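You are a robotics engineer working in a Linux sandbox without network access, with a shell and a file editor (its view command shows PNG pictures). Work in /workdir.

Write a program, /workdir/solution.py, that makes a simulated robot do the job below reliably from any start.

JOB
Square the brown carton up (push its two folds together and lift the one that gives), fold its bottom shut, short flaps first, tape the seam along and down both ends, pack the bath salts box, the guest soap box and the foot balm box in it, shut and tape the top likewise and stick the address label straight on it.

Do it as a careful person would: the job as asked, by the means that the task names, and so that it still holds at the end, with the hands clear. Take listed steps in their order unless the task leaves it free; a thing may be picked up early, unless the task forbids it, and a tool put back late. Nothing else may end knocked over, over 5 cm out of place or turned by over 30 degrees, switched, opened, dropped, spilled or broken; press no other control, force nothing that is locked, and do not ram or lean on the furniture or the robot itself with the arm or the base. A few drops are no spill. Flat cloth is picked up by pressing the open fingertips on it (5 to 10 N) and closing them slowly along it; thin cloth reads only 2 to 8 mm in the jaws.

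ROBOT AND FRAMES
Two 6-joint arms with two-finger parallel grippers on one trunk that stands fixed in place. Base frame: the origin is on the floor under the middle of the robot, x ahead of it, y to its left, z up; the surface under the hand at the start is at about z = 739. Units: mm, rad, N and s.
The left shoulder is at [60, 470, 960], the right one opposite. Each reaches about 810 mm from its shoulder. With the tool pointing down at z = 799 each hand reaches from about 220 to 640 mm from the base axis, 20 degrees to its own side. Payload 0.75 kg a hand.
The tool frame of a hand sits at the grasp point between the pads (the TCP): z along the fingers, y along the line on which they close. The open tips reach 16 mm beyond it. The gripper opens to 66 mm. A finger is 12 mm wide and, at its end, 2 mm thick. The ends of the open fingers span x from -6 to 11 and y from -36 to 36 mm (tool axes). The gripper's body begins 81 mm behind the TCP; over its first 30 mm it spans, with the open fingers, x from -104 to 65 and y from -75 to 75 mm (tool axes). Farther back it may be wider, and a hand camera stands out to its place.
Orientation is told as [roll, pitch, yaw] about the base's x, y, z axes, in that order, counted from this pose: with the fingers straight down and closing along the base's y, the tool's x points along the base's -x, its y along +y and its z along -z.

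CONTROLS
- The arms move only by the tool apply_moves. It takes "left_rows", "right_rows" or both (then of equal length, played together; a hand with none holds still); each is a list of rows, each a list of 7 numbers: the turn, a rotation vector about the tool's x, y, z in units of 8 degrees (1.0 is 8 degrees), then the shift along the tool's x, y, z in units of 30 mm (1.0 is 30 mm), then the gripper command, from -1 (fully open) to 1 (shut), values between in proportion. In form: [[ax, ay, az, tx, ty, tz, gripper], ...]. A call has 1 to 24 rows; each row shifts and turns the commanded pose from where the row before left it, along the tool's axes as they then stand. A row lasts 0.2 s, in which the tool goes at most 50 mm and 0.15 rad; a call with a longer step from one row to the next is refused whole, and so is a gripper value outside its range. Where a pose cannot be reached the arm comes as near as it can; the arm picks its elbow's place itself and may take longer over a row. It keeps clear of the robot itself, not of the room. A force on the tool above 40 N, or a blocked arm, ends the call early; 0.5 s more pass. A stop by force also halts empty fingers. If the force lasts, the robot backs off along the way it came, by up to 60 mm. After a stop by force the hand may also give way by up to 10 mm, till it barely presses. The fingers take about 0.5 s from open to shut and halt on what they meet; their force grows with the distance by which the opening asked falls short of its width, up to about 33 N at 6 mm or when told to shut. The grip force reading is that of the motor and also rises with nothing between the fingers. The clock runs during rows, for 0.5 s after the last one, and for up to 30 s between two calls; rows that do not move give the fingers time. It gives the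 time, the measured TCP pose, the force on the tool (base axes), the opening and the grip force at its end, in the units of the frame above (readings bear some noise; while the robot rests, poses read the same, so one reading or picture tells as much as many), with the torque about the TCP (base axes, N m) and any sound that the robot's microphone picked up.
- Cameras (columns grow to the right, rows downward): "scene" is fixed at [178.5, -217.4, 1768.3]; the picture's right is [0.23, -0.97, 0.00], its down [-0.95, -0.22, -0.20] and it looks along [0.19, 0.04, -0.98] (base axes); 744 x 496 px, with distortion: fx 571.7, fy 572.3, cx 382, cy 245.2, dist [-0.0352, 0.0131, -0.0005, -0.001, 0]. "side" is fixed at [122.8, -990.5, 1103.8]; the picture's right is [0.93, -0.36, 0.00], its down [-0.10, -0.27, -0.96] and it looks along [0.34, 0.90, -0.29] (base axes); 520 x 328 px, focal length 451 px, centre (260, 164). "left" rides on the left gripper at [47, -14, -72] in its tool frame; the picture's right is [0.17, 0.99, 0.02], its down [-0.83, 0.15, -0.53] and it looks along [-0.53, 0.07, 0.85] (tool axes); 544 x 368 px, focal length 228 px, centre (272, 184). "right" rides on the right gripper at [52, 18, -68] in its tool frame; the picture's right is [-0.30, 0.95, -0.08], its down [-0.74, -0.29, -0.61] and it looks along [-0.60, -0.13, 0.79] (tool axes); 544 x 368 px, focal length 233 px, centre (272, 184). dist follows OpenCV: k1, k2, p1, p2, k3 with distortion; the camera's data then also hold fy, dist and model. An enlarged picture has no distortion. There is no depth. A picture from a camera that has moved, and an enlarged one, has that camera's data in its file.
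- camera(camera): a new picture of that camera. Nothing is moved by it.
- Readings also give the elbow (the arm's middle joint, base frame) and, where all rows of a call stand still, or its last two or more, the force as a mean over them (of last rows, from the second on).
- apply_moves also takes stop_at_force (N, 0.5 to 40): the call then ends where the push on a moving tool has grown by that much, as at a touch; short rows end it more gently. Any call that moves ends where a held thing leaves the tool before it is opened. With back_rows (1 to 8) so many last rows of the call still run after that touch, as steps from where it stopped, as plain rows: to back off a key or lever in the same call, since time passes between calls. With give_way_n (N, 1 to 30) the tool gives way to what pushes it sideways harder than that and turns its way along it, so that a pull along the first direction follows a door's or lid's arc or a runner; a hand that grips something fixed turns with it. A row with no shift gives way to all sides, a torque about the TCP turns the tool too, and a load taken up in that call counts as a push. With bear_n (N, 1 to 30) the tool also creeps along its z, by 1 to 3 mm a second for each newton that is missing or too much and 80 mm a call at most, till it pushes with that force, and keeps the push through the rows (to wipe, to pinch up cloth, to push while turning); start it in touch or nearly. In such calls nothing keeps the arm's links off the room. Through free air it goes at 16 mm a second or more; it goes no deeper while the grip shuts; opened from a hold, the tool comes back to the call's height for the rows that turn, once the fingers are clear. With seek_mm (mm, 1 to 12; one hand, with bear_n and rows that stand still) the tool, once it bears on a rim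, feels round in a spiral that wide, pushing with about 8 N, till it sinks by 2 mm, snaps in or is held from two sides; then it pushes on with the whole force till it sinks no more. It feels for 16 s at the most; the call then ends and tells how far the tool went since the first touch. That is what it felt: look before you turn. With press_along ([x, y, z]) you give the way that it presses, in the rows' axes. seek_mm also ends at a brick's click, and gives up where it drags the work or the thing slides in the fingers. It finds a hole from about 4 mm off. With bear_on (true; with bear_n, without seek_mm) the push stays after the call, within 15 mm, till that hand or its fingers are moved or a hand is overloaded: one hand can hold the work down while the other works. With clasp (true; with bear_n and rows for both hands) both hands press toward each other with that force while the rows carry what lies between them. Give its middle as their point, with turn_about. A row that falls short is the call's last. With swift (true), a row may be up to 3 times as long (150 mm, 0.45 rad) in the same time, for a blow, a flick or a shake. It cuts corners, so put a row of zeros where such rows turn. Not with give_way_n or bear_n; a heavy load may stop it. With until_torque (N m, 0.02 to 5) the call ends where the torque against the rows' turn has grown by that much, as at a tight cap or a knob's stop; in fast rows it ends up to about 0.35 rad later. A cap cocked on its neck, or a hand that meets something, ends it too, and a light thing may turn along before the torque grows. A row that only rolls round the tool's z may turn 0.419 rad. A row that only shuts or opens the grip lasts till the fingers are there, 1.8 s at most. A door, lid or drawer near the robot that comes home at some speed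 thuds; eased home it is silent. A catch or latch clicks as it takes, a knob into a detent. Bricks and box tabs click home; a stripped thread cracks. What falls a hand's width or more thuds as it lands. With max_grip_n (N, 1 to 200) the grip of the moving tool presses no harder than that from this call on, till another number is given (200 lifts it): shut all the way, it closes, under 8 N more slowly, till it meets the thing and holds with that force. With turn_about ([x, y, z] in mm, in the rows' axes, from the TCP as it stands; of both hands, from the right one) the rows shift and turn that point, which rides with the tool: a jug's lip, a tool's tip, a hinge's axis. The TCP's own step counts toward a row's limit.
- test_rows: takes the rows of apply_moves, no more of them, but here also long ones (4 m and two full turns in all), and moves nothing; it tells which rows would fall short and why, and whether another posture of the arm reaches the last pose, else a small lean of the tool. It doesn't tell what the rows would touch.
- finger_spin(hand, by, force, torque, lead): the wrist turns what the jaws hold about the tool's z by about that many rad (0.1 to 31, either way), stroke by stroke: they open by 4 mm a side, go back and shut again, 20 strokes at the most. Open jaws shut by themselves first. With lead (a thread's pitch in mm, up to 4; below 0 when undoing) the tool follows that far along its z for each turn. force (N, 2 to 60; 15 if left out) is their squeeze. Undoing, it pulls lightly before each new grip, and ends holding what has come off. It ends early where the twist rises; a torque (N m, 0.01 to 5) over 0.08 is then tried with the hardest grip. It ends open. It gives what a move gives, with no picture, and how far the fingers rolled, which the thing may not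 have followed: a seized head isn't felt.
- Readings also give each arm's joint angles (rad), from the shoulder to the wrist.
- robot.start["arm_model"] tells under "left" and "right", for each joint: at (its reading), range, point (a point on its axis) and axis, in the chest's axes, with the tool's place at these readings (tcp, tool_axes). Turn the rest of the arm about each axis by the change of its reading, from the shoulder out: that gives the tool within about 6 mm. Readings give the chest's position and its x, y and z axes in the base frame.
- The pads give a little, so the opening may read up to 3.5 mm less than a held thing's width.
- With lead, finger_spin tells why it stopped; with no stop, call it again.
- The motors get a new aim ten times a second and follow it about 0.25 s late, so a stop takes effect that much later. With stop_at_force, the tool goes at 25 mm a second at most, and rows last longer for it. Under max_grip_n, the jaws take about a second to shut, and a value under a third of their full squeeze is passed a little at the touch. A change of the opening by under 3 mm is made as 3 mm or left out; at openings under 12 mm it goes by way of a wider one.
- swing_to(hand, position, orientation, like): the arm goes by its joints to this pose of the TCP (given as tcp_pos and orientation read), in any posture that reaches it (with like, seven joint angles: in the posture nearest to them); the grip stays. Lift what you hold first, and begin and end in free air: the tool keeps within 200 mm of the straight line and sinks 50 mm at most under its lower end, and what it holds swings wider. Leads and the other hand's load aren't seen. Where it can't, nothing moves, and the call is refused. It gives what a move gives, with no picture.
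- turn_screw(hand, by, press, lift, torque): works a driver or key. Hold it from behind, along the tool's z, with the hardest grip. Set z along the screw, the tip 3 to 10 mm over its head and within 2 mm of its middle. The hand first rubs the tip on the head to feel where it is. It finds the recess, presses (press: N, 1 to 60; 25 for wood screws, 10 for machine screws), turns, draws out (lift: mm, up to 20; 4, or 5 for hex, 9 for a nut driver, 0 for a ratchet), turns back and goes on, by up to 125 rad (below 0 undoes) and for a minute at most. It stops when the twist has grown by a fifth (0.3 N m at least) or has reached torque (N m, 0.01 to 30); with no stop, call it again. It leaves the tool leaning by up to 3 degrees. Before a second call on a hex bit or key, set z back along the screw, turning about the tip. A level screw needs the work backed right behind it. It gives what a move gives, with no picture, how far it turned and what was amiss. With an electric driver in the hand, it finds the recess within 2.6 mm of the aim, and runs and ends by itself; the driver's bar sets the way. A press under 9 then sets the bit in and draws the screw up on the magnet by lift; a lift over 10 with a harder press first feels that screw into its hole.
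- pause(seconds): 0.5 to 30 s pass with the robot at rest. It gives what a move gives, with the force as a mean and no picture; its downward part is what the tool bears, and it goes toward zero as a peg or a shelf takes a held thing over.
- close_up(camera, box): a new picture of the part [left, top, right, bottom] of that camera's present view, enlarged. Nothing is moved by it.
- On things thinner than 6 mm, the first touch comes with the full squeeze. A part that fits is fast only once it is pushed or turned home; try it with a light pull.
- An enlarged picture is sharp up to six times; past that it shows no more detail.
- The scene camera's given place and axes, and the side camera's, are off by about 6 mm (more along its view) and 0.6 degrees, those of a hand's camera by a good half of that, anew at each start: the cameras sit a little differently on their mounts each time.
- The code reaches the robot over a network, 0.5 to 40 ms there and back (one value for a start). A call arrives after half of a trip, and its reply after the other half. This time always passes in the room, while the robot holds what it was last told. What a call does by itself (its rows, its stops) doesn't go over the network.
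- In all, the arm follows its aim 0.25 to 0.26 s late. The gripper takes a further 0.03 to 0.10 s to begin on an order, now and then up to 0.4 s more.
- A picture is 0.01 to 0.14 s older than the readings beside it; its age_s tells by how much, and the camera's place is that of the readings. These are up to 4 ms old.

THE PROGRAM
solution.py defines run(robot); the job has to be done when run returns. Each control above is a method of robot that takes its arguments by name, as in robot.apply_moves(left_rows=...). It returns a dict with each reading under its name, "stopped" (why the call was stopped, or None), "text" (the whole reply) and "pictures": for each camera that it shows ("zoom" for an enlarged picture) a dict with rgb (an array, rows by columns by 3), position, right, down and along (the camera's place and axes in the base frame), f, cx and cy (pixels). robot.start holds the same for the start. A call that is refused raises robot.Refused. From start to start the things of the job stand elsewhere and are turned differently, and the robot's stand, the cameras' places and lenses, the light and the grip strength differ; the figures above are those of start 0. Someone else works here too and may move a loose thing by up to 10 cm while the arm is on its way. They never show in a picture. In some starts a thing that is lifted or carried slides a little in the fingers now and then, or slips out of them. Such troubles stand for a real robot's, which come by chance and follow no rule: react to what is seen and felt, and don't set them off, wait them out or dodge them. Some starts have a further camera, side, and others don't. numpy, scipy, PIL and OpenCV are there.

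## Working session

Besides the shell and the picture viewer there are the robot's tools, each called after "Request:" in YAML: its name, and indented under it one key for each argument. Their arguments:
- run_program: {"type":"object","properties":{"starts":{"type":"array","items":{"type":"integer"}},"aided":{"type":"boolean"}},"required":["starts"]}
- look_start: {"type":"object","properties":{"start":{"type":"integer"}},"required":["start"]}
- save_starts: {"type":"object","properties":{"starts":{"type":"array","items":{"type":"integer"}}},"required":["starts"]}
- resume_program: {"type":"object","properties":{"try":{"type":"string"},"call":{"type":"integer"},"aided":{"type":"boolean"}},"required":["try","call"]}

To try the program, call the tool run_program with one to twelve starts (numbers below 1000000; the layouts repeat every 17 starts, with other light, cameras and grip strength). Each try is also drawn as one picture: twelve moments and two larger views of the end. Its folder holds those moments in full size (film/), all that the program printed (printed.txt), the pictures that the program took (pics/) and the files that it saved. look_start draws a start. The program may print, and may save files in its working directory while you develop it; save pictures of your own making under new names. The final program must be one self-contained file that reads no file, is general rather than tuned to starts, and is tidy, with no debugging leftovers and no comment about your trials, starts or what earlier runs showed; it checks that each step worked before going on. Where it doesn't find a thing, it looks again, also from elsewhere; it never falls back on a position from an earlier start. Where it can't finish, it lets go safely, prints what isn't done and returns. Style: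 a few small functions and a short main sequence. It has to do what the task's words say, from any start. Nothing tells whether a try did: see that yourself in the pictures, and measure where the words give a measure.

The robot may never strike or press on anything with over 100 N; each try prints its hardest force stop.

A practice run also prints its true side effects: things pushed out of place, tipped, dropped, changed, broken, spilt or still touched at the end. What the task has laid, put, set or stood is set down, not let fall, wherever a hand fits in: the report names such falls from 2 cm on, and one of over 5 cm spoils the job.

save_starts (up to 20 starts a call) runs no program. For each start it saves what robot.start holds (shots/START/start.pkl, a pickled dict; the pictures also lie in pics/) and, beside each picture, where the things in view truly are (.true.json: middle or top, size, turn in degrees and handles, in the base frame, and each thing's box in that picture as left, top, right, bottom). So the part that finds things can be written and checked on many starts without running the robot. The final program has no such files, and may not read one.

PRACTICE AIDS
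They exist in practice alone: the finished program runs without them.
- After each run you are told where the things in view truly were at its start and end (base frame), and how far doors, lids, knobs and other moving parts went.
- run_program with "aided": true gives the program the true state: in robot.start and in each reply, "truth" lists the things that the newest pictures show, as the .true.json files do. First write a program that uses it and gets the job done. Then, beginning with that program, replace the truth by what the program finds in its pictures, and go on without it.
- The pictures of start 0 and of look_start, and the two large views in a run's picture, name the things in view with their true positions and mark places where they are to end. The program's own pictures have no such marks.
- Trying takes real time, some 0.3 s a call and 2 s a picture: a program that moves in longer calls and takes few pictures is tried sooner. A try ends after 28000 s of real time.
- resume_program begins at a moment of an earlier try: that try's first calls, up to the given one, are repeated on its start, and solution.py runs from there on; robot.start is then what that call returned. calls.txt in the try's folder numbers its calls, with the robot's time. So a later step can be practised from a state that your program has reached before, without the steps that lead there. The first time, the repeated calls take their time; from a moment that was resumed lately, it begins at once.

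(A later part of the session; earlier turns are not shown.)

```bash
cd /workdir && cat src/c1_sight.py src/c2_carton.py src/c3_find.py src/d_calibrate.py
```

```text
# ---------------------------------------------------------------- pictures

TABLE = 738


class View:
    """A picture with its pinhole camera, its colours balanced on the green of the table."""

    def __init__(self, picture, gain=None):
        rgb, self.f = picture["rgb"], picture["f"]
        self.centre = np.array([picture["cx"], picture["cy"]]) - 0.5
        axes = np.column_stack([picture[k] for k in ("right", "down", "along")])
        self.pose = np.array(picture["position"], float), Rotation.from_matrix(axes).as_matrix()
        if "dist" in picture:
            K = np.array([[self.f, 0, self.centre[0]], [0, self.f, self.centre[1]], [0, 0, 1]])
            rgb = cv2.undistort(rgb, K * [1, picture["fy"] / self.f, 1], np.array(picture["dist"]), None, K)
        rgb = cv2.GaussianBlur(rgb.astype(np.float32), (0, 0), 0.8) / 255
        self.gain = self.balance(rgb) if gain is None else gain
        self.rgb = (rgb * self.gain).astype(np.float32)
        self.hue, self.vivid, self.bright = cv2.split(cv2.cvtColor(self.rgb, cv2.COLOR_RGB2HSV))

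    def pixels(self, points, pose=None):
        eye, axes = pose or self.pose
        d = (points - eye) @ axes
        return self.centre + self.f * d[..., :2] / np.maximum(d[..., 2:], 1)

    def points(self, pixels, height):
        """Where the rays through pixels meet a level plane."""
        d = (np.asarray(pixels) - self.centre) / self.f @ self.pose[1].T[:2] + self.pose[1][:, 2]
        return self.pose[0] + d * (height - self.pose[0][2]) / d[..., 2:]

    def mask(self, colour):
        hue, spread, least, most, bright = colour
        return ((np.abs(wrap(self.hue - hue)) <= spread) & (self.vivid >= least) & (self.vivid <= most)
                & (self.bright > bright))

    def balance(self, rgb):
        """The gains that give the table, the greenest large area before the robot, its usual colour."""
        ground = self.points(np.indices(rgb.shape[1::-1]).T, TABLE)
        rgb = rgb[(np.abs(ground[..., :2] - [480, -70]) < [160, 500]).all(-1)]
        rgb = rgb[rgb[:, 1] > 0.45 * np.percentile(rgb[:, 1], 85)]
        redness = rgb[:, 0] / rgb[:, 1]
        return np.array([0.41, 0.5, 0.46]) / np.median(rgb[np.abs(redness - np.percentile(redness, 12)) < 0.07], axis=0)


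def largest(mask):
    labels, count = ndimage.label(mask)
    return labels == 1 + np.argmax(np.bincount(labels.ravel(), minlength=2)[1:])


def sample(image, pixels):
    uv = np.asarray(pixels, np.float32)
    values = cv2.remap(np.asarray(image, np.float32), uv.reshape(len(uv), -1, 2), None, cv2.INTER_LINEAR)
    return values.reshape(uv.shape[:-1] + image.shape[2:])


def depths(blocks, eye, points):
    """How far beyond each point its ray from the eye first meets a block."""
    if not blocks:
        return np.full(len(points), np.inf)
    c, R, h = (np.array(v) for v in zip(*blocks))
    start, way = np.einsum("bi,bij->bj", eye - c, R), np.einsum("pi,bij->pbj", points - eye, R) + 1e-9
    near, far = ((s * np.sign(way) * h - start) / way for s in (-1, 1))
    t = np.where((near.max(-1) < far.min(-1)) & (near.max(-1) > 0), near.max(-1), np.inf).min(-1)
    return (t - 1) * np.linalg.norm(points - eye, axis=1)


def rims(blocks, eye, step):
    """Points along the blocks' outlines: the block's number, then place, tangent and outward way in its axes."""
    rows = []
    for b, (c, R, h) in enumerate(blocks):
        e = R.T @ (eye - c)
        for i, j, k in (0, 1, 2), (1, 2, 0), (2, 0, 1):
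            n = int(2 * h[i] / step)
            for sj, sk in (1, 1), (1, -1), (-1, 1), (-1, -1):
                if (sj * e[j] > h[j]) != (sk * e[k] > h[k]):
                    along, out = np.eye(3)[i], sj * np.eye(3)[j] + sk * np.eye(3)[k]
                    rows += [np.r_[b, h * (out + along * ((2 * m + 1) / n - 1)), along, out] for m in range(n)]
    return np.array(rows)


def placed(blocks, number, local):
    c, R = (np.array(v)[number] for v in list(zip(*blocks))[:2])
    return c + np.einsum("pij,pj->pi", R, local)


def edges(view, pose, blocks, inside, reach, inner, step):
    """Seek a thing's edges across its expected outline, up to reach mm off it."""
    rim, eye = rims(blocks, pose[0], step), pose[0]
    number, local = rim[:, 0].astype(int), rim[:, 1:4]
    points = placed(blocks, number, local)
    out = np.cross(placed(blocks, number, local + rim[:, 4:7]) - points, points - eye)
    out *= (np.sign((out * (placed(blocks, number, local + rim[:, 7:]) - points)).sum(1)) / np.linalg.norm(out, axis=1))[:, None]
    behind = np.minimum(*(depths(blocks, eye, points + d * out) for d in (2, 7)))
    at = view.pixels(points, pose)
    keep = ((behind > (12 if inner else 1e6)) & (depths(view.hiding, eye, points) > 0)
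            & (at > 3).all(1) & (at < np.array(view.hue.shape[::-1]) - 4).all(1) & ((points - eye) @ pose[1][:, 2] > 30))
    if keep.sum() < 3:
        return None
    at, across, free = at[keep], view.pixels((points + out)[keep], pose) - at[keep], np.isinf(behind[keep])
    scale = np.linalg.norm(across, axis=1)
    across /= scale[:, None]
    half = int(reach * np.median(scale)) + 7
    line = at[:, None] + np.arange(-half, half + 1)[:, None] * across[:, None]
    tone = sum(np.log(sample(view.rgb, line + d * across[:, None, ::-1] * [1, -1]) + 0.05) for d in (-1.5, 0, 1.5)) / 3
    own, lit = sample(inside, line), sample(view.bright, line) > 0.02
    change = np.linalg.norm(np.exp(tone[:, 2:]) - np.exp(tone[:, :-2]), axis=2)
    before, here, after = change[:, 2:-4], change[:, 3:-3], change[:, 4:-2]
    good = ((here > before) & (here >= after) & (here > 0.015) & (own[:, :-8] + own[:, 1:-7] > 0.9) & lit[:, 8:]
            & ((own[:, 8:] + own[:, 7:-1] < 1.1) | ~free[:, None]))
    offset = np.arange(4 - half, half - 3) + 0.5 * (before - after) / np.minimum(before - 2 * here + after, -1e-9)
    best = np.argsort(-here * good, axis=1)[:, :3]
    found = np.take_along_axis(np.where(good, offset, 1e3), best, axis=1) + (at * across).sum(1)[:, None]
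    return number[keep], local[keep], across / scale[:, None], found / scale[:, None]


def misses(view, pose, blocks, match):
    """How many mm each point of an outline lies off the nearest edge that was seen for it."""
    number, local, across, found = match
    off = (view.pixels(placed(blocks, number, local), pose) * across).sum(1)[:, None] - found
    return np.take_along_axis(off, np.abs(off).argmin(1)[:, None], axis=1)[:, 0]


def softened(miss, scale):
    """A miss that counts ever less, the less likely it is to be the right edge."""
    return miss / np.hypot(miss, scale)


def fit(scenery, guess, doubt, reaches, inner=False, step=6, also=lambda x: []):
    """Adjust a model's numbers till its outline lies on the edges seen.

    scenery(numbers) lists (view, camera pose, blocks, mask of the thing's colour). Gives the numbers
    and, for each view, the share of the outline that was found."""
    x = guess = np.array(guess, float)
    for reach in reaches:
        matches = [edges(*sight, reach, inner, step) for sight in scenery(x)]

        def errors(y):
            return [np.zeros(0) if m is None else misses(*sight[:3], m) for sight, m in zip(scenery(y), matches)]

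        def costs(y):
            return np.r_[softened(np.concatenate(errors(y)), reach / 2), (y - guess) / doubt, also(y)]

        x = optimize.least_squares(costs, x, x_scale=doubt, ftol=1e-5, max_nfev=30).x
    return x, np.array([(np.abs(e) < 2).sum() / max(len(e), 20) for e in errors(x)])


class Eyes:
    """Takes pictures and knows how far the cameras sit off their given places."""

    def __init__(self, arms):
        self.arms, self.whole = arms, None
        self.gain, self.mount = {}, {camera: np.zeros(6) for camera in HANDS + ("scene",)}

    def look(self, camera="scene", points=None):
        """A picture; from the scene camera, the part of it that holds the points."""
        arms = self.arms
        if points is None:
            picture = arms.call("camera", camera=camera)["pictures"][camera]
        else:
            at, size = self.whole.pixels(points), np.array(self.whole.hue.shape[::-1])
            low = np.clip(at.min(0), 0, size - 60)
            box = np.r_[low, np.clip(at.max(0), low + 60, size)]
            picture = arms.call("close_up", camera=camera, box=[int(v) for v in box])["pictures"]["zoom"]
        view = View(picture, self.gain.get(camera))
        view.camera, view.given, self.gain[camera] = camera, view.pose, view.gain
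        if camera in HANDS:
            view.joints, view.tool = arms.joints(camera) - arms.offsets[camera], arms.reading(camera)
        view.hiding = [b for h in HANDS for b in hand_blocks(h, arms.pose(h), arms.width(h))[:8 if h == camera else None]]
        view.pose = corrected(view, self.mount[camera], arms.offsets.get(camera))
        if camera == "scene" and points is None:
            self.whole = view
        return view

    def around(self, point, radius):
        return self.look("scene", point + radius * np.array([heading(a) for a in range(0, 360, 30)]))


def corrected(view, mount, offsets):
    eye, axes = view.given
    pose = eye + axes @ mount[:3], axes @ turn(mount[3:], 1)
    return nudged(view.camera, pose, view.joints, offsets) if view.camera in HANDS else pose


# ---------------------------------------------------------------- the carton

LONG, WIDE, CARD, FLAP = 220, 150, 3.6, 76.5
HALF_HEIGHT = 50.6, 46.7
BROWN = 38, 28, 0.16, 0.62, 0.12


class Carton(collections.namedtuple("Carton", "middle axes corner flaps", defaults=[90, (0,) * 8])):
    """The axes run along the front wall, to the back and toward the first four flaps.
    Walls and flaps go in the order front, right, back, left."""

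    @property
    def yaw(self):
        return bearing(self.axes[:, 0])

    def at(self, *place):
        return self.middle + self.axes @ place

    def blocks(self):
        blocks, side = [], about_z(self.corner) @ X
        for i, (along, at) in enumerate(((X, -side * WIDE), (side, X * LONG), (-X, side * WIDE), (-side, -X * LONG))):
            R = self.axes @ np.array([[along[0], -along[1], 0], [along[1], along[0], 0], Z])
            c = self.at(*at / 2) - R[:, 1] * CARD / 2
            half, height = (LONG, WIDE)[i % 2] / 2, HALF_HEIGHT[i % 2]
            blocks.append((c, R, np.array([half, CARD / 2, height])))
            for end, angle in (1, self.flaps[i]), (-1, self.flaps[i + 4]):
                F = R @ np.array([X, [0, cos(angle), end * sin(angle)], [0, -end * sin(angle), cos(angle)]])
                blocks.append((c + end * (height * R[:, 2] + FLAP / 2 * F[:, 2]), F,
                               np.array([half - CARD, CARD / 2, FLAP / 2])))
        return blocks


def lying(x, y, table, yaw, corner=2):
    """The carton on its front wall, whose middle is at x, y."""
    ex = heading(yaw)
    middle = np.array([x, y, table + CARD]) + WIDE / 2 * (cos(corner) * ex + sin(corner) * Z)
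    return Carton(middle, np.column_stack([ex, Z, np.cross(ex, Z)]), corner)


# ---------------------------------------------------------------- finding the things

def patches(view, mask, height, smooth=3):
    """The patches of a mask as rectangles on a level plane, the largest first: middle, length, width, yaw, fill."""
    mask = cv2.morphologyEx(mask.astype(np.uint8), cv2.MORPH_OPEN, np.ones((smooth, smooth)))
    found = []
    for contour in cv2.findContours(mask, cv2.RETR_EXTERNAL, cv2.CHAIN_APPROX_SIMPLE)[0]:
        ground = view.points(contour[:, 0], height)[:, :2].astype(np.float32)
        middle, (a, b), yaw = cv2.minAreaRect(ground)
        if a * b > 150 and 150 < middle[0] < 1000 and abs(middle[1]) < 900:
            found.append((np.r_[middle, height], max(a, b), min(a, b), yaw + 90 * (b > a), cv2.contourArea(ground) / (a * b)))
    return sorted(found, key=lambda p: -p[1] * p[2] * p[4])


def flat_mask(view):
    return view.mask(BROWN[:4] + (0.33,))


def find_flat(view, table):
    """x, y and yaw of the flat carton's lower long wall."""
    for middle, length, width, yaw, fill in patches(view, flat_mask(view), table + 8, 5):
        if abs(length - 370) < 30 and abs(width - 252) < 30 and fill > 0.6:
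            def slot(a):
                return sample(view.bright, view.pixels(middle + np.mgrid[-42:-29, -110:111:44, :1].T[0, [0, 5]] @ about_z(a).T)).min(1).sum()
            yaw = wrap(min(yaw, yaw + 180, key=slot))
            x, seen = fit(lambda x: [(view, view.pose, lying(*x[:2], table, x[2]).blocks(), flat_mask(view))],
                          np.r_[(middle - 75 * heading(yaw))[:2], yaw], [20, 20, 5], (12, 6))
            return x


BOXES = {"guest soap": ((66, 26, 0.25, 1, 0.25), (80, 52, 30)),
         "bath salts": ((268, 35, 0.22, 1, 0.1), (110, 52, 40)),
         "foot balm": ((181, 22, 0.32, 1, 0.2), (75, 40, 36))}
RED, AMBER, WHITE, GREEN = (0, 17, 0.5, 1, 0.12), (35, 16, 0.6, 1, 0.12), (0, 180, 0, 0.2, 0), (150, 35, 0.09, 0.36, 0.2)


def filled(view, mask, gap_mm):
    """A mask with the gaps up to some width and the holes in it closed."""
    size = int(gap_mm * view.f / (view.pose[0][2] - TABLE)) | 1
    return ndimage.binary_fill_holes(cv2.morphologyEx(mask.astype(np.uint8), cv2.MORPH_CLOSE,
                                                      cv2.getStructuringElement(cv2.MORPH_ELLIPSE, (size, size))))


def pale(view):
    """Where the picture shows white paper."""
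    blue = view.rgb[..., 2]
    small = cv2.resize(blue, None, fx=1 / 8, fy=1 / 8, interpolation=cv2.INTER_AREA)
    size = min(int(25 * view.f / (view.pose[0][2] - TABLE)), 41)
    return (view.vivid < 0.3) & (blue > 1.18 * cv2.resize(ndimage.percentile_filter(small, 55, size), blue.shape[::-1]))


def find_box(view, name, floor):
    """A box as a block whose x runs along its top: by the white field in its colour or, on another face, by that alone."""
    colour, size = BOXES[name]
    rated = []
    for middle, length, width, yaw, fill in patches(view, filled(view, pale(view), 6), floor + size[2], 5):
        if 0.74 < length / size[0] < 1.16 and 0.6 < width / size[1] < 1.2 and fill > 0.75:
            near = view.pixels(middle + np.mgrid[-1:1:41j, -1:1:41j, :1].T[0] * [length / 2 + 12, width / 2 + 12, 0] @ about_z(yaw).T)
            votes = {other: sample(view.mask(BOXES[other][0]), near).mean() for other in BOXES}
            rated.append((2 * votes[name] - sum(votes.values()), middle, yaw, size))
    for middle, length, width, yaw, fill in patches(view, filled(view, view.mask(colour) & (view.vivid > 0.4), 6), floor + 30, 5):
        for sides in np.array(size)[[[0, 1, 2], [0, 2, 1]]]:
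            slant = np.abs(about_z(yaw).T @ unit(view.pose[0] - middle)) * sides[2]
            off = norm([length, width] - sides[:2] - slant[:2])
            rated.append((0.03 - off / 700 - (fill < 0.75), middle, yaw, sides))
    vote, middle, yaw, sides = max(rated, key=lambda r: r[0], default=(0,) * 4)
    return (np.r_[middle[:2], floor + sides[2] / 2], about_z(yaw), np.array(sides) / 2) if vote > 0.01 else None


def disc(pose, middle, radius, low, high, count):
    return [block(pose[0] + pose[1] @ middle, pose[1] @ about_z(180 * i / count),
                  *(np.array([radius, radius * np.tan(np.pi / 2 / count), 0]) * s + z * Z for s, z in ((-1, low), (1, high))))
            for i in range(count)]


ROLL, ROLLER = np.array([38, 9, 0]), np.array([142, -51, 0])


def gun_blocks(pose):
    return ([block(*pose, [-153, -29, -14], [-26, -6, 14]), block(*pose, [80, -63, -29], [154, -5, 29])]
            + disc(pose, ROLL, 53, -29, 29, 4))


def find_gun(view, table):
    """The pose of the tape gun as it lies on its side: x runs from the handle to the roller."""
    mask = view.mask(RED)
    hubs = [p for p in patches(view, mask, table + 53) if abs(p[1] - 74) < 14 and abs(p[2] - 74) < 20]
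    handles = [p for p in patches(view, mask, table + 29) if 70 < p[1] < 160 and 18 < p[2] < 55]
    for hub, handle in itertools.product(hubs, handles):
        def pose(x):
            return np.r_[x[:2], table + 29], about_z(x[2])

        yaw = handle[3] + 180 * (heading(handle[3]) @ (hub[0] - handle[0]) < 0)
        x, seen = fit(lambda x: [(view, view.pose, gun_blocks(pose(x))[:1] + disc(pose(x), ROLL, 37, 23, 25, 9), mask)],
                      [*(hub[0] - about_z(yaw) @ ROLL)[:2], yaw], [20, 20, 10], (12, 5), step=4)
        if seen[0] > 0.45:
            return pose(x)


def label_block(pose):
    return block(*pose, [-57, -38, -0.2], [57, 38, 0.2])


def find_label(view, height):
    """The pose of the address label at a height: x runs along it, away from the robot."""
    mask = filled(view, pale(view), 5)
    for middle, length, width, yaw, fill in patches(view, mask, height, 5):
        if abs(length - 114) < 14 and abs(width - 76) < 12 and fill > 0.8:
            x, seen = fit(lambda x: [(view, view.pose, [label_block((np.r_[x[:2], height], about_z(x[2])))], mask)],
                          [*middle[:2], yaw], [10, 10, 5], (6, 3), step=3)
            return np.r_[x[:2], height], about_z(wrap(x[2], 180))


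def find_leaflet(view, table):
    """The standing leaflet as blocks: its foot is the nearest long line with table before it and white behind."""
    green, white, rated = view.mask(GREEN), view.mask(WHITE[:4] + (0.5,)) & ~view.mask(GREEN), []
    for yaw in range(-36, 37, 3):
        grid = np.mgrid[480:900:4, -900:500:10, table:table + 1].T[0] @ about_z(yaw).T
        before, behind = (sample(m, view.pixels(grid + d * heading(yaw))) for m, d in ((green, -8), (white, 8)))
        score = ndimage.uniform_filter1d(before * behind, 42, axis=0, mode="constant") - np.arange(grid.shape[1]) / 400
        rated.append((score.max(), grid.reshape(-1, 3)[score.argmax()], about_z(yaw)))
    score, *foot = max(rated, key=lambda r: r[0])
    return [block(*foot, [d, -215, 0], [193 - d, 215, 2.76 * (d + 32)]) for d in (0, 32, 64) if score > 0.2]


def find_table(view, table):
    """The outline of the part of the table that lies before the robot."""
    grid = np.mgrid[150:800:4, -720:520:4, table:table + 1].T[0]
    green = ndimage.binary_opening(sample(view.mask(GREEN), view.pixels(grid)) > 0.5, iterations=2)
    return cv2.convexHull(grid[largest(green)][:, :2].astype(np.float32))


# ---------------------------------------------------------------- calibration

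PARK = {"left": tips_at([300, 640, 1020], DOWN), "right": tips_at([290, -740, 1020], DOWN)}


def viewpoints(hand, camera, target, q, count=8):
    """Postures, as unlike as possible, in which a hand's camera looks at a point; each near the one before."""
    options = []
    for toward, tilt, roll, distance in itertools.product(range(0, 360, 45), (10, 45, 75), range(0, 360, 45), (280, 400, 540)):
        R = leaning(heading(toward), tilt, roll)
        gaze = R @ camera[1] @ unit([0, -0.25, 1])
        pose = target - distance * gaze - R @ camera[0], R
        if gaze[2] < -0.55 and pose[0][2] < 1150:
            option, room = best_posture(hand, [pose])
            span = corners(hand_blocks(hand, pose)[:12]) if room > 12 and abs(option[3]) < 100 else None
            if span is not None and span[:, 2].min() > 880 and 130 < span[:, 0].min() and span[:, 0].max() < 570:
                options.append(option)
    chosen = [q]
    for _ in range(count):
        chosen.append(max(options, key=lambda o: min(norm((o - c) * [3, 3, 3, 1, 1, 0.7]) for c in chosen)))
    for i in range(1, count):
        chosen[i:] = sorted(chosen[i:], key=lambda o: norm(o - chosen[i - 1]))
    return chosen[1:]


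def fingertip_gauge(views):
    """Makes a function that tells by how many pixels a camera's mount would misplace the open fingertips."""
    view, gauges = views[0], []
    dark = ndimage.binary_opening(np.max([v.bright for v in views], axis=0) < 0.45, iterations=1)
    labels = ndimage.label(dark[:230])[0]
    for side in 1, -1:
        tip, root, other = (view.tool[0] + np.array(p) * [1, side, 1] @ view.tool[1].T
                            for p in ([[-3, 33.5, 16], [9.4, 33.5, 16]], [0, 38, 0], [0, -38, 0]))
        near = np.argwhere(labels)[:, ::-1]
        finger = np.argwhere(labels == labels[tuple(near[np.argmin(((near - view.pixels(root)) ** 2).sum(1))][::-1])])
        ways = np.array([heading(bearing(view.pixels(other) - view.pixels(root)) + side * a)[:2] for a in (0, 30, 55)])
        gauges.append((tip, ways, (finger[:, ::-1] @ ways.T).max(0) + 0.7))
    return lambda mount: np.concatenate([(view.pixels(tip, corrected(view, mount, 0)) @ ways.T).max(0) - seen
                                         for tip, ways, seen in gauges])


def calibrate(arms, eyes, views, flat):
    """Find the joints' offsets, the cameras' places and the table's height from views of the flat carton."""
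    masks = [flat_mask(view) for view in views]
    parts = {"scene": slice(4, 10), "left": slice(10, 22), "right": slice(22, 34)}

    def scenery(x):
        blocks = lying(*x[:4]).blocks()
        return [(v, corrected(v, *np.split(x[parts[v.camera]], [6])), blocks, m) for v, m in zip(views, masks)]

    gauges = {h: fingertip_gauge([v for v in views if v.camera == h]) for h in HANDS}

    def fingertips(x):
        return 15 * softened(np.concatenate([gauges[h](x[parts[h]][:6]) for h in HANDS]), 15)

    hand = [3, 3, 4, 0.35, 0.35, 0.35, 1, 1, 1, 2, 2, 4]
    x, seen = fit(scenery, np.r_[flat[:2], TABLE, flat[2], np.zeros(30)], [30, 30, 10, 3, 5, 5, 10, 0.6, 0.6, 0.6] + 2 * hand,
                  (70, 35, 15, 6, 3), step=14, also=fingertips)
    if np.median(seen) < 0.6:
        raise Failed("the cameras do not agree on where the carton lies")
    for camera, part in parts.items():
        eyes.mount[camera] = x[part][:6]
    for hand in HANDS:
        arms.offsets[hand] = x[parts[hand]][6:]
    return x[[0, 1, 3]], x[2]
```

```bash
cd /workdir && cat src/e_cell.py src/f_boxes.py src/g_square.py dev.py w/plan1.py
```

```text
# ---------------------------------------------------------------- the robot at its table

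def best(options, margins, enough, what):
    """The first option whose margins (mm or degrees) are all enough, else the one with the widest."""
    widest, choice = -np.inf, None
    for option in options:
        least = np.inf
        for margin in margins(option):
            least = min(least, margin)
            if least <= widest:
                break
        if least > widest:
            widest, choice = least, option
        if widest >= enough:
            break
    if widest < -5:
        raise Failed(f"there is no room to {what}")
    return choice


class Cell(Arms):
    """The arms, their eyes and what has been seen."""

    def __init__(self, robot):
        super().__init__(robot)
        self.eyes, self.table, self.outline = Eyes(self), TABLE, None
        self.flat = self.carton = self.gun = self.label = self.workplace = None
        self.solids = {"trunk": TRUNK}

    def obstacles(self, *but):
        return [b for name, blocks in self.solids.items() if name not in but for b in blocks]

    def on_table(self, point):
        return cv2.pointPolygonTest(self.outline, (float(point[0]), float(point[1])), True)

    def margins(self, hand, path, obstacles, width=66):
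        """The room that a hand has on a path: in its joints, to the obstacles and over the table."""
        yield best_posture(hand, path)[1] + 5
        for pose in path:
            blocks = hand_blocks(hand, pose, width)
            yield min(gap(blocks, obstacles), min(c[2] - np.abs(R[2]) @ h for c, R, h in blocks[8:]) - self.table)

    def park(self, *hands):
        self.reach(**{h: PARK[h] for h in hands or HANDS})

    def seek(self, what, finder, near, radius):
        """Look for a thing; failing that, again with the arms out of the way, then with the hands' cameras."""
        found = finder(self.eyes.around(near, radius))
        if found is None:
            self.park()
            found = finder(self.eyes.look())
        for hand, y in ("left", 300), ("left", 50), ("right", -250), ("right", -550):
            if found is None:
                self.reach(**{hand: tips_at([330, y, 1080], DOWN)})
                found = finder(self.eyes.look(hand))
                self.park(hand)
        if found is None:
            raise Failed(f"the {what} is not to be seen")
        return found

    def see_box(self, name):
        self.solids[name] = [self.seek(name + " box", lambda v: find_box(v, name, self.table), self.solids[name][0][0], 200)]
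        return self.solids[name][0]

    def see_gun(self, near, radius):
        self.gun = self.seek("tape gun", lambda v: find_gun(v, self.table), near, radius)
        self.solids["gun"] = gun_blocks(self.gun)

    def see_label(self, near, radius):
        self.label = self.seek("address label", lambda v: find_label(v, self.table + 75), near, radius)
        self.solids["feeder"] = [block(*self.label, [-33, -60, -75], [85, 60, 0]), label_block(self.label)]


def survey(cell):
    """Calibrate arms and cameras on the flat carton, then find everything else."""
    cameras = {h: (R.T @ (eye - p), R.T @ axes) for h in HANDS
               for (p, R), (eye, axes) in [(cell.pose(h), View(cell.robot.start["pictures"][h], 1).pose)]}
    cell.park()
    whole = cell.eyes.look()
    flat = cell.seek("flat carton", lambda v: find_flat(v, TABLE), np.array([450, -230, TABLE]), 380)
    middle = lying(*flat[:2], TABLE, flat[2]).middle
    views = [cell.eyes.around(middle, 250)]
    for hand in HANDS:
        for q in viewpoints(hand, cameras[hand], middle, cell.joints(hand)):
            cell.reach(**{hand: forward(hand, q)}, height=980)
            views.append(cell.eyes.look(hand))
        cell.park(hand)
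    cell.flat, cell.table = calibrate(cell, cell.eyes, views, flat)
    whole.pose = corrected(whole, cell.eyes.mount["scene"], None)
    cell.outline, cell.solids["leaflet"] = find_table(whole, cell.table), find_leaflet(whole, cell.table)
    cell.see_gun(np.array([520, -520, cell.table]), 360)
    cell.see_label(np.array([560, 120, cell.table]), 300)
    for name in BOXES:
        cell.solids[name] = [cell.seek(name + " box", lambda v: find_box(v, name, cell.table), np.array([450, 130, cell.table]), 320)]


# ---------------------------------------------------------------- moving the boxes

BOX_GRIP = 8


def box_grasp(box, tilt, roll, side=0):
    """Fingers across a box, leaning along it by tilt and sideways by side."""
    middle, R, half = box
    return tips_at(middle + (half[2] - 20) * Z, turn(R[:, 0], side) @ leaning(R[:, 0], tilt, roll))


def carried(pose, old, new):
    """Where a pose gets to that rides along with a thing."""
    R = new[1] @ old[1].T
    return new[0] + R @ (pose[0] - old[0]), R @ pose[1]


def grasps(box):
    return [box_grasp(box, tilt, roll, side) for side in (0, 10, -10, 18, -18) for tilt in (0, 15, -15, 30, -30) for roll in (0, 180)]


def pick_box(cell, hand, name, plan):
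    """Lift a box. plan(box) gives the hand's path, from the grasp on; the path that was used is returned."""
    box = cell.see_box(name)
    for _ in range(5):
        path = plan(box)
        above = shifted(path[0], 70 * Z)
        cell.reach(**{hand: [above, path[0]], hand + "_width": 66}, height=980)
        seen = find_box(cell.eyes.look(hand), name, cell.table)
        if seen is None or norm(seen[0] - box[0]) > 15:
            cell.park(hand)
            box, before = cell.see_box(name), box
            if seen is not None or norm(box[0] - before[0]) > 4:
                continue
            cell.reach(**{hand: [above, path[0]]}, height=980)
            seen = before
        turned = about_z(wrap(bearing(seen[1][:, 0]) - bearing(box[1][:, 0]), 180)) @ box[1]
        grasp = carried(path[0], box, (seen[0], turned))
        cell.arrive(**{hand: shifted(grasp, 32 * Z)})
        cell.arrive(**{hand: grasp}, speed=80)
        cell.jaws(force=BOX_GRIP, rest=5, **{hand: 0})
        cell.shift(**{hand: 110 * Z})
        if cell.width(hand) > 1.5 * box[2][1]:
            cell.solids[name] = []
            return path
        cell.jaws(**{hand: 66})
        cell.park(hand)
        box = cell.see_box(name)
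    raise Failed(f"the {name} box could not be picked up")


def lower_box(cell, hand, pose):
    """Set a held box down where the hand has this pose, and let go."""
    cell.arrive(**{hand: shifted(pose, 14 * Z)}, within=3)
    for _ in range(3):
        height = cell.pose(hand)[0][2]
        cell.shift(**{hand: -min(height - pose[0][2] + 5, 16) * Z}, speed=40)
        if cell.pose(hand)[0][2] < pose[0][2] + 1 or height - cell.pose(hand)[0][2] < 1:
            break
    cell.jaws(**{hand: 66})


def move_box(cell, name, spots, keep_clear, also=lambda spot: ()):
    """Carry a box with the left hand to the best of some places (x, y, yaw)."""
    others, chosen = cell.obstacles(name), {}

    def plan(box):
        def place_margins(spot):
            yield min(map(cell.on_table, corners([spot])))
            yield gap([spot], others + keep_clear) - 15
            yield from also(spot)
            yield from cell.margins("left", [shifted(carried(grasp, box, spot), h * Z) for h in (110, 0)], others)

        grasp = best(grasps(box), lambda g: cell.margins("left", [shifted(g, 110 * Z), g], others), 10, f"grasp the {name} box")
        chosen["spot"] = best(((np.array([x, y, box[0][2]]), about_z(yaw), box[2]) for x, y, yaw in spots),
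                              place_margins, 12, f"put the {name} box")
        return [grasp, carried(grasp, box, chosen["spot"])]

    place = pick_box(cell, "left", name, plan)[1]
    cell.reach([shifted(place, 110 * Z), place], height=900)
    lower_box(cell, "left", place)
    cell.shift(90 * Z)
    cell.solids[name] = [chosen["spot"]]


def clear_boxes(cell, needed):
    """Set aside the boxes that stand where room is needed."""
    spots = sorted(itertools.product(range(260, 600, 20), range(120, 460, 20), range(0, 360, 45)),
                   key=lambda s: np.hypot(s[0] - 380, s[1] - 300))
    for name in sorted(BOXES, key=lambda name: -cell.solids[name][0][0][1]):
        for _ in range(3):
            if gap(cell.solids[name], needed) < 15:
                move_box(cell, name, spots, needed)


# ---------------------------------------------------------------- squaring the carton up

def flat_frame(cell, flat):
    return np.array([*flat[:2], cell.table]), about_z(flat[2])


def pin_pose(frame, inward=0, height=0):
    """Left fingertips on the strip by which the lower near flap sticks out from under the upper one."""
    return tips_at(frame[0] + frame[1] @ [-15, inward - 125, height], frame[1] @ leaning(heading(68), 45, -90))


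def fold_pose(frame, angle, out=0):
    """Right fingers against the fold that gives, as it rises on its arc."""
    dx, dz, tilt = (np.interp(angle, [0, 45], v) for v in ([-20, -12], [5, -12], [8, 5]))
    place = [LONG / 2 + WIDE * cos(angle) + dx + out, -8, WIDE * sin(angle) + dz]
    return tips_at(frame[0] + frame[1] @ place, frame[1] @ leaning(-X, tilt))


def wall_pinch(carton, roll):
    """Fingers through the near opening, deep over the upper wall."""
    top = carton.at(WIDE / 2 * cos(carton.corner), WIDE / 2 * sin(carton.corner) + CARD / 2, 53)
    return top, leaning(-carton.axes[:, 2], 90, roll)


def drag_poses(frame):
    """Both hands' fingertips on the flat carton, far apart."""
    points = [frame[0] + frame[1] @ [x, 0, 9] for x in (-88, 130)]
    return [tips_at(p, leaning(outward(h, p), np.interp(norm((p - SHOULDER[h])[:2]), [490, 740], [0, 52]), roll))
            for h, p, roll in zip(HANDS, points, (0, 0))]


def squaring_sweep(cell, flat):
    return [b for corner in (2, 70, 112, 135) for b in lying(*flat[:2], cell.table, flat[2], corner).blocks()]


def squaring_spot(cell):
    """Where the flat carton has to lie for both hands to get at it; where it is, if that will do."""
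    fixed = cell.obstacles(*BOXES)

    def margins(flat):
        frame, tube = flat_frame(cell, flat), lying(*flat[:2], cell.table, flat[2], 85)
        yield cell.on_table(frame[0] + frame[1] @ [-15, -125, 0])
        yield gap([block(*frame, [-110, -127, 0], [260, 127, 14])], fixed) + 10 * (flat is cell.flat)
        yield from cell.margins("left", [pin_pose(frame)], fixed, 0)
        yield from cell.margins("right", [fold_pose(frame, 0, 38)] + [fold_pose(frame, a) for a in (45, 90, 160)], fixed)
        pinch = wall_pinch(tube, 90)
        yield gap(hand_blocks("right", shifted(pinch, 100 * tube.axes[:, 2])), fixed)
        yield gap(squaring_sweep(cell, flat), fixed)

    spots = sorted(map(np.array, itertools.product(range(400, 521, 10), range(-230, -40, 10), range(-110, -59, 5))),
                   key=lambda f: norm((f - cell.flat) * [1, 1, 3]))
    return best([cell.flat] + spots, margins, 16, "open the carton")


def see_lying(cell, angles, view=None):
    """Find the carton again as it lies on its front wall, opened by about one of some angles."""
    view = view or cell.eyes.around(lying(*cell.flat[:2], cell.table, cell.flat[2], 45).middle, 290)
    mask = view.mask(BROWN)
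    x, seen = max((fit(lambda x: [(view, view.pose, lying(*x[:2], cell.table, *x[2:]).blocks(), mask)],
                       [*cell.flat, angle], [30, 30, 8, 20 if angle > 2 else 0.1], (30, 12, 5)) for angle in angles),
                  key=lambda result: result[1][0])
    if seen[0] < 0.5:
        return None
    cell.flat, cell.carton = x[:3], lying(*x[:2], cell.table, *x[2:])
    return cell.carton


def slide_flat(cell):
    """Make room, and draw the flat carton under two fingertips to where it can be opened."""
    goal = squaring_spot(cell)
    for _ in range(4):
        frames = [flat_frame(cell, flat) for flat in np.linspace(cell.flat, goal, 5)]
        clear_boxes(cell, squaring_sweep(cell, goal) + hand_blocks("left", pin_pose(frames[-1]))
                    + [block(*f, [-120, -135, 0], [260, 135, 60]) for f in frames] + working_room(cell))
        if norm((goal - cell.flat) * [1, 1, 3]) < 12:
            return
        paths = list(zip(*map(drag_poses, frames)))
        cell.reach(*([shifted(p[0], 40 * Z), *p] for p in paths), height=950, left_width=0, right_width=0)
        cell.arrive(*(shifted(p[0], 12 * Z) for p in paths), within=4)
        cell.move(*([shifted(pose, -16 * Z) for pose in p] for p in paths), speed=70)
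        cell.settle(*(p[-1] for p in paths), within=4, pressing=Z)
        cell.shift(70 * Z, 70 * Z)
        if see_lying(cell, [2]) is None:
            cell.flat = cell.seek("flat carton", lambda v: find_flat(v, cell.table), frames[-1][0], 380)
    raise Failed("the flat carton would not slide")


def pin_ledge(cell, frame):
    """Feel for the lower flap's edge by the height at which the fingertips come to rest, and press on it."""
    def probe(inward):
        cell.move([shifted(cell.aim["left"], 22 * Z), pin_pose(frame, inward - 10, 22), pin_pose(frame, inward, 22),
                   pin_pose(frame, inward, 8), pin_pose(frame, inward, -2), pin_pose(frame, inward, -10)])
        cell.say("probe", inward, frame[1].T @ (cell.tips("left") - frame[0]))  # DEV
        return cell.tips("left")[2]

    bare, inward = probe(-13), -2
    for _ in range(10):
        height = probe(inward) - bare
        if 1.8 < height < 5.5:
            return cell.shift(-8 * Z, speed=30)
        inward += 3 if height <= 1.8 else -2
    raise Failed("the edge of the carton's lower flap was not found")


def square_up(cell):
    """Hold the carton on its left, push the right fold toward the left one and lift it, past square so that it stays."""
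    for _ in range(4):
        slide_flat(cell)
        frame = flat_frame(cell, cell.flat)
        begin = fold_pose(frame, 0, 38)
        cell.reach([pin_pose(frame, -10, 50), pin_pose(frame)], [shifted(begin, 70 * Z), begin, fold_pose(frame, 160)],
                   height=950, left_width=0, right_width=66)
        if see_lying(cell, [2]) is None or norm(cell.flat[:2] - frame[0][:2]) > 10:
            cell.flat = cell.seek("flat carton", lambda v: find_flat(v, cell.table), frame[0], 380)
            continue
        pin_ledge(cell, frame)
        cell.arrive(right=shifted(begin, 8 * Z))
        cell.move(right=[shifted(begin, -10 * Z), begin] + [fold_pose(frame, a) for a in (0, 15, 30, 45)], speed=60)
        opened = see_lying(cell, [2, 40])
        cell.angles("at 45", opened and opened.corner)  # DEV
        if opened and opened.corner > 20:
            cell.move(right=[fold_pose(frame, a) for a in range(57, 166, 12)], speed=70, rest=30)
            cell.angles("over")  # DEV
            cell.move(right=[fold_pose(frame, a) for a in range(150, 70, -12)] + [fold_pose(frame, 75, 50)], speed=50)
        cell.shift(frame[1] @ [0, -30, 70], frame[1] @ [15, 0, 70])
        cell.park("left")
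        if see_lying(cell, [2, 60, 85]) and cell.carton.corner > 50:
            return
    raise Failed("the carton would not open")


def stand_up(cell):
    """Take the open tube by its upper wall and stand it at the workplace with its bottom flaps up."""
    tube, others = cell.carton, cell.obstacles()
    goal = standing(cell, *cell.workplace, corner=tube.corner)

    def path(roll):
        pinch, poses = wall_pinch(tube, roll), []
        for t, lift in (0, 0), (0.08, 35), (0.3, 62), (0.5, 68), (0.75, 55), (1, 25), (1, 0):
            poses.append(carried(pinch, tube, shifted(between(tube, goal, t), lift * Z)))
        return [shifted(pinch, 100 * tube.axes[:, 2])] + poses

    way = best(map(path, (90, -90)), lambda p: cell.margins("right", p, others), 20, "stand the carton up")
    cell.reach(right=[shifted(way[0], 60 * Z)] + way, right_width=50)
    cell.arrive(right=way[0])
    cell.move(right=cell.leading("right", way[1]), speed=100)
    cell.settle(right=way[1])
    cell.jaws(right=0)
    cell.angles("pinched", cell.width("right"))  # DEV
    cell.arrive(right=way[2:-1], speed=120, within=3)
    cell.shift(right=-27 * Z, speed=40)
    cell.jaws(right=50)
    cell.shift(right=120 * Z)
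    cell.carton = goal


def standing(cell, x, y, yaw, corner=90, flaps=(0,) * 8):
    """The carton on its open lower flaps or, once these are shut, on its bottom."""
    height = HALF_HEIGHT[0] + (CARD / 2 if flaps[4] else FLAP)
    return Carton(np.array([x, y, cell.table + height]), about_z(yaw), corner, tuple(flaps))


def working_room(cell):
    return [block(*standing(cell, *cell.workplace)[:2], [-170, -110, -130], [170, 110, 130])]
"""development harness: loads src/*.py into this namespace, logs, saves state for resume"""
import glob, pickle, time, traceback, os
for f in sorted(glob.glob('/workdir/src/*.py')): exec(compile(open(f).read(),f,'exec'))
np.set_printoptions(precision=1,suppress=True,linewidth=200)
from lib0 import project as proj0
import io
def dumps(d,me):
    class P(pickle.Pickler):
        def persistent_id(_,o): return 'me' if o is me else None
    f=io.BytesIO(); P(f).dump(d); return f.getvalue()
def loads(x,me):
    class U(pickle.Unpickler):
        def persistent_load(_,i): return me
    return U(io.BytesIO(x)).load()
def _vs(v): return {**{k:x for k,x in v.__dict__.items() if k not in('rgb','hue','vivid','bright','hiding')},'shape':v.hue.shape}
def _vl(v,d): v.__dict__.update(d); v.hue=np.broadcast_to(0,d['shape'])
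View.__getstate__,View.__setstate__=_vs,_vl
class Dev(Cell):
    def __init__(s,robot,resume=None):
        s.n=0; s.hist={}; s.log=open('log.txt','w'); s.v={}; s.truth={}; s.t0=time.time()
        if resume:
            s.robot=robot
            s.hist={k:v for k,v in pickle.load(open(f'/workdir/runs/{resume[0]}/hist.pkl','rb')).items() if k<=resume[1]}
            s.n=resume[1]; s.__dict__.update(loads(s.hist[s.n],s))
        else:
            Cell.__init__(s,robot); s.cams={c:{**p,'rgb':p['rgb'][:,:,:0]} for c,p in s.now['pictures'].items()}; s.note(s.now)
    def say(s,*a): print(f'[{s.n}]',*[round(x,1) if isinstance(x,float) else x for x in a],file=s.log,flush=True)
    def note(s,r):
        for t in r.get('truth',[]): s.truth[t['name'].replace('brown carton ','')]={**t,'n':s.n}
    def save(s,disk=False):
        d={k:v for k,v in s.__dict__.items() if k not in('robot','hist','log','t0')}; d['now']={k:v for k,v in s.now.items() if k not in('pictures','truth','text')}
        s.hist[s.n]=dumps(d,s)
        if disk: pickle.dump(s.hist,open('hist.pkl','wb'))
    def call(s,name,**kw):
        s.save(); s.n+=1
        r=Arms.call(s,name,**kw); s.note(r)
        if name in('camera','close_up'):
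            pic=list(r['pictures'].values())[0]; pickle.dump(pic,open(f'p{s.n:04d}.pkl','wb'))
        if name=='apply_moves':
            extra=[l for l in r['text'].split('\n') if not l.startswith(('left_','right_','chest','t:','right joints allow','left joints allow','stops so far'))]
            if r['stopped'] or extra: s.say('STOP',extra)
        return r
    def show(s,*hs):
        for h in hs or HANDS:
            p,R=s.pose(h); c=s.aim[h]
            s.say(h[0],'tips',s.tips(h),'e',p-c[0],'F',s.now[h+'_force'],'w',s.width(h))
    def zoom(s,c,P,half):
        pic=s.cams[c]; u,v=proj0(pic,P)[0]; H,W=pic['rgb'].shape[:2]
        d=min(half*pic['f']/((np.array(P)-pic['position'])@pic['along']),W/2); a=d*H/W
        u=np.clip(u,d,W-d); v=np.clip(v,a,H-a)
        r=s.call('close_up',camera=c,box=[int(u-d),int(v-a),int(u+d),int(v+a)])['pictures']['zoom']
        cv2.imwrite(f'z{s.n:04d}.jpg',r['rgb'][...,::-1]); return r
    def snap(s,c):
        r=s.call('camera',camera=c)['pictures'][c]; cv2.imwrite(f'z{s.n:04d}.jpg',r['rgb'][...,::-1]); return r
    def angles(s,*pre):
        f=s.truth.get('brown carton',{})
        s.say(*pre,' '.join(f"{''.join(w[0] for w in k.split())}={t['now']:.0f}" for k,t in sorted(s.truth.items()) if 'now' in t and t['n']==s.n and abs(t['now'])>=1.5),
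              '|',[f.get(k) for k in('centre','yaw','tilt')] if f.get('n')==s.n else None)
def harness(body,resume=None):
    def run(robot):
        b=Dev(robot,resume)
        try: body(b)
        except Exception: b.say(traceback.format_exc()[-900:])
        b.save(True); b.say('END t',b.now['t'],'real',time.time()-b.t0)
    return run
def tcarton(b):
    """true frame: centre, ex, n (front->back normal), up (toward bottom flaps), theta"""
    P={k:np.array(b.truth[k]['centre']) for k in('brown carton','back wall','left wall','right wall')}
    C=sum(P.values())/4; ex=unit(P['right wall']-P['left wall']); w=unit(P['back wall']-P['brown carton'])
    up=unit(np.cross(ex,w)); return C,ex,np.cross(up,ex),up,b.truth['left wall']['now']
def hgap(b,L=None,R=None):
    L=L or b.aim['left']; R=R or b.aim['right']
    return round(gaps(body_blocks('left',L)+finger_blocks(L,33*(1-b.grip['left'])),body_blocks('right',R)+finger_blocks(R,33*(1-b.grip['right']))).min())
class Replay(Dev):
    """offline access to a run's states and pictures"""
    def __init__(s,d):
        s.d=d if '/' in d else '/workdir/runs/'+d; s.hist=pickle.load(open(s.d+'/hist.pkl','rb')); s.pics=sorted(int(f[-8:-4]) for f in glob.glob(s.d+'/p[0-9]*.pkl'))
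    def at(s,n): s.__dict__.update(loads(s.hist[n],s)); return s
    def call(s,name,**kw):
        p=pickle.load(open(f'{s.d}/p{s.n:04d}.pkl','rb')); return {'pictures':{kw['camera']:p,'zoom':p}}
    def view(s,E,n):
        off=s.__dict__.get('offsets'); s.at(n); s.offsets=off or s.offsets; p=s.call(0,camera='x')['pictures']['x']; w=E.whole
        c='scene' if p['position'][2]>1500 else min(HANDS,key=lambda h:norm(s.pose(h)[0]-p['position']))
        v=E.look(c); E.whole=w or E.whole; return v
def draw(v,blocks,im=None,col=(255,0,0),pose=None):
    im=((v.rgb*1.15).clip(0,1)*255).astype(np.uint8)[...,::-1].copy() if im is None else im; pose=pose or v.pose
    r=rims(blocks,pose[0],4); P=placed(blocks,r[:,0].astype(int),r[:,1:4])
    for p in v.pixels(P[depths(blocks,pose[0],P)>-1],pose).round().astype(int):
        if 0<=p[0]<im.shape[1] and 0<=p[1]<im.shape[0]: im[p[1],p[0]]=col
    return im
def sheet(ims,cols,w,h=None,f='/workdir/w/a.png'):
    h=h or w*2//3; out=np.zeros((h*((len(ims)-1)//cols+1),w*cols,3),np.uint8)
    for i,m in enumerate(ims):
        k=min(w/m.shape[1],h/m.shape[0]); m=cv2.resize(m,(int(m.shape[1]*k),int(m.shape[0]*k)),interpolation=cv2.INTER_AREA if k<1 else cv2.INTER_CUBIC); out[i//cols*h:,i%cols*w:][:m.shape[0],:m.shape[1]]=m
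    cv2.imwrite(f,out)
import sys; sys.path.insert(0,'/workdir')
from dev import *
import lay
GUN={0:(458,-566,3),1:(477,-505,19),3:(576,-534,-19),4:(439,-536,-44),8:(737,-369,-11),10:(428,-641,-37),13:(508,-493,-38)}
def fake(s):
    st=pickle.load(open(f'/workdir/shots/{s}/start.pkl','rb')); T={**lay.truth(s+17),**lay.truth(s)}
    class R: start=st
    c=Cell(R); t=T['brown carton']; c.table=t['centre'][2]-2; c.flat=np.array([*t['centre'][:2],t['yaw']]); V=[View(pickle.load(open(f'/workdir/shots/{k}/start.pkl','rb'))['pictures']['scene']) for k in(s,s+17)]
    for v in V: v.hiding=[]
    c.outline=cv2.convexHull(np.vstack([find_table(v,c.table) for v in V])); c.solids['leaflet']=find_leaflet(V[0],c.table) or find_leaflet(V[1],c.table)
    g=T.get('red tape gun'); g=(*g['centre'][:2],g['yaw']) if g else GUN.get(s)
    c.gun=(np.array([*g[:2],c.table+29]),about_z(g[2])) if g else find_gun(V[0],c.table) or find_gun(V[1],c.table); c.solids['gun']=gun_blocks(c.gun)
    l=T['address label']; c.label=np.array(l['centre']),about_z(l['yaw']+90); c.solids['feeder']=[block(*c.label,[-33,-60,-75],[85,60,0]),label_block(c.label)]
    for k in BOXES: x=T[k+' box']; c.solids[k]=[(np.array(x['centre']),about_z(x['yaw']),np.array(x['size'])/2)]
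    del c.robot; c.now={k:v for k,v in st.items() if k!='pictures'}; return c
if not os.path.exists('/workdir/w/cells.pkl'): pickle.dump([fake(s) for s in range(17)],open('/workdir/w/cells.pkl','wb'))
CELLS=pickle.load(open('/workdir/w/cells.pkl','rb'))
import dev
_best=dev.best
def loud(options,margins,enough,what):
    try: c=_best(options,margins,enough,what)
    except Failed: dev.LAST='NONE'; raise
    m=list(margins(c)); dev.LAST='%.0f@%d'%(min(m),np.argmin(m)); return c
dev.best=loud
if __name__=='__main__':
  for s,c in enumerate(CELLS):
    t=time.time(); g=squaring_spot(c); print(s,c.flat,g,dev.LAST,'%.1fs'%(time.time()-t),'gun',c.gun[0][:2].round(),round(bearing(c.gun[1][:,0])),'edge',round(c.on_table([400,-170])))
```

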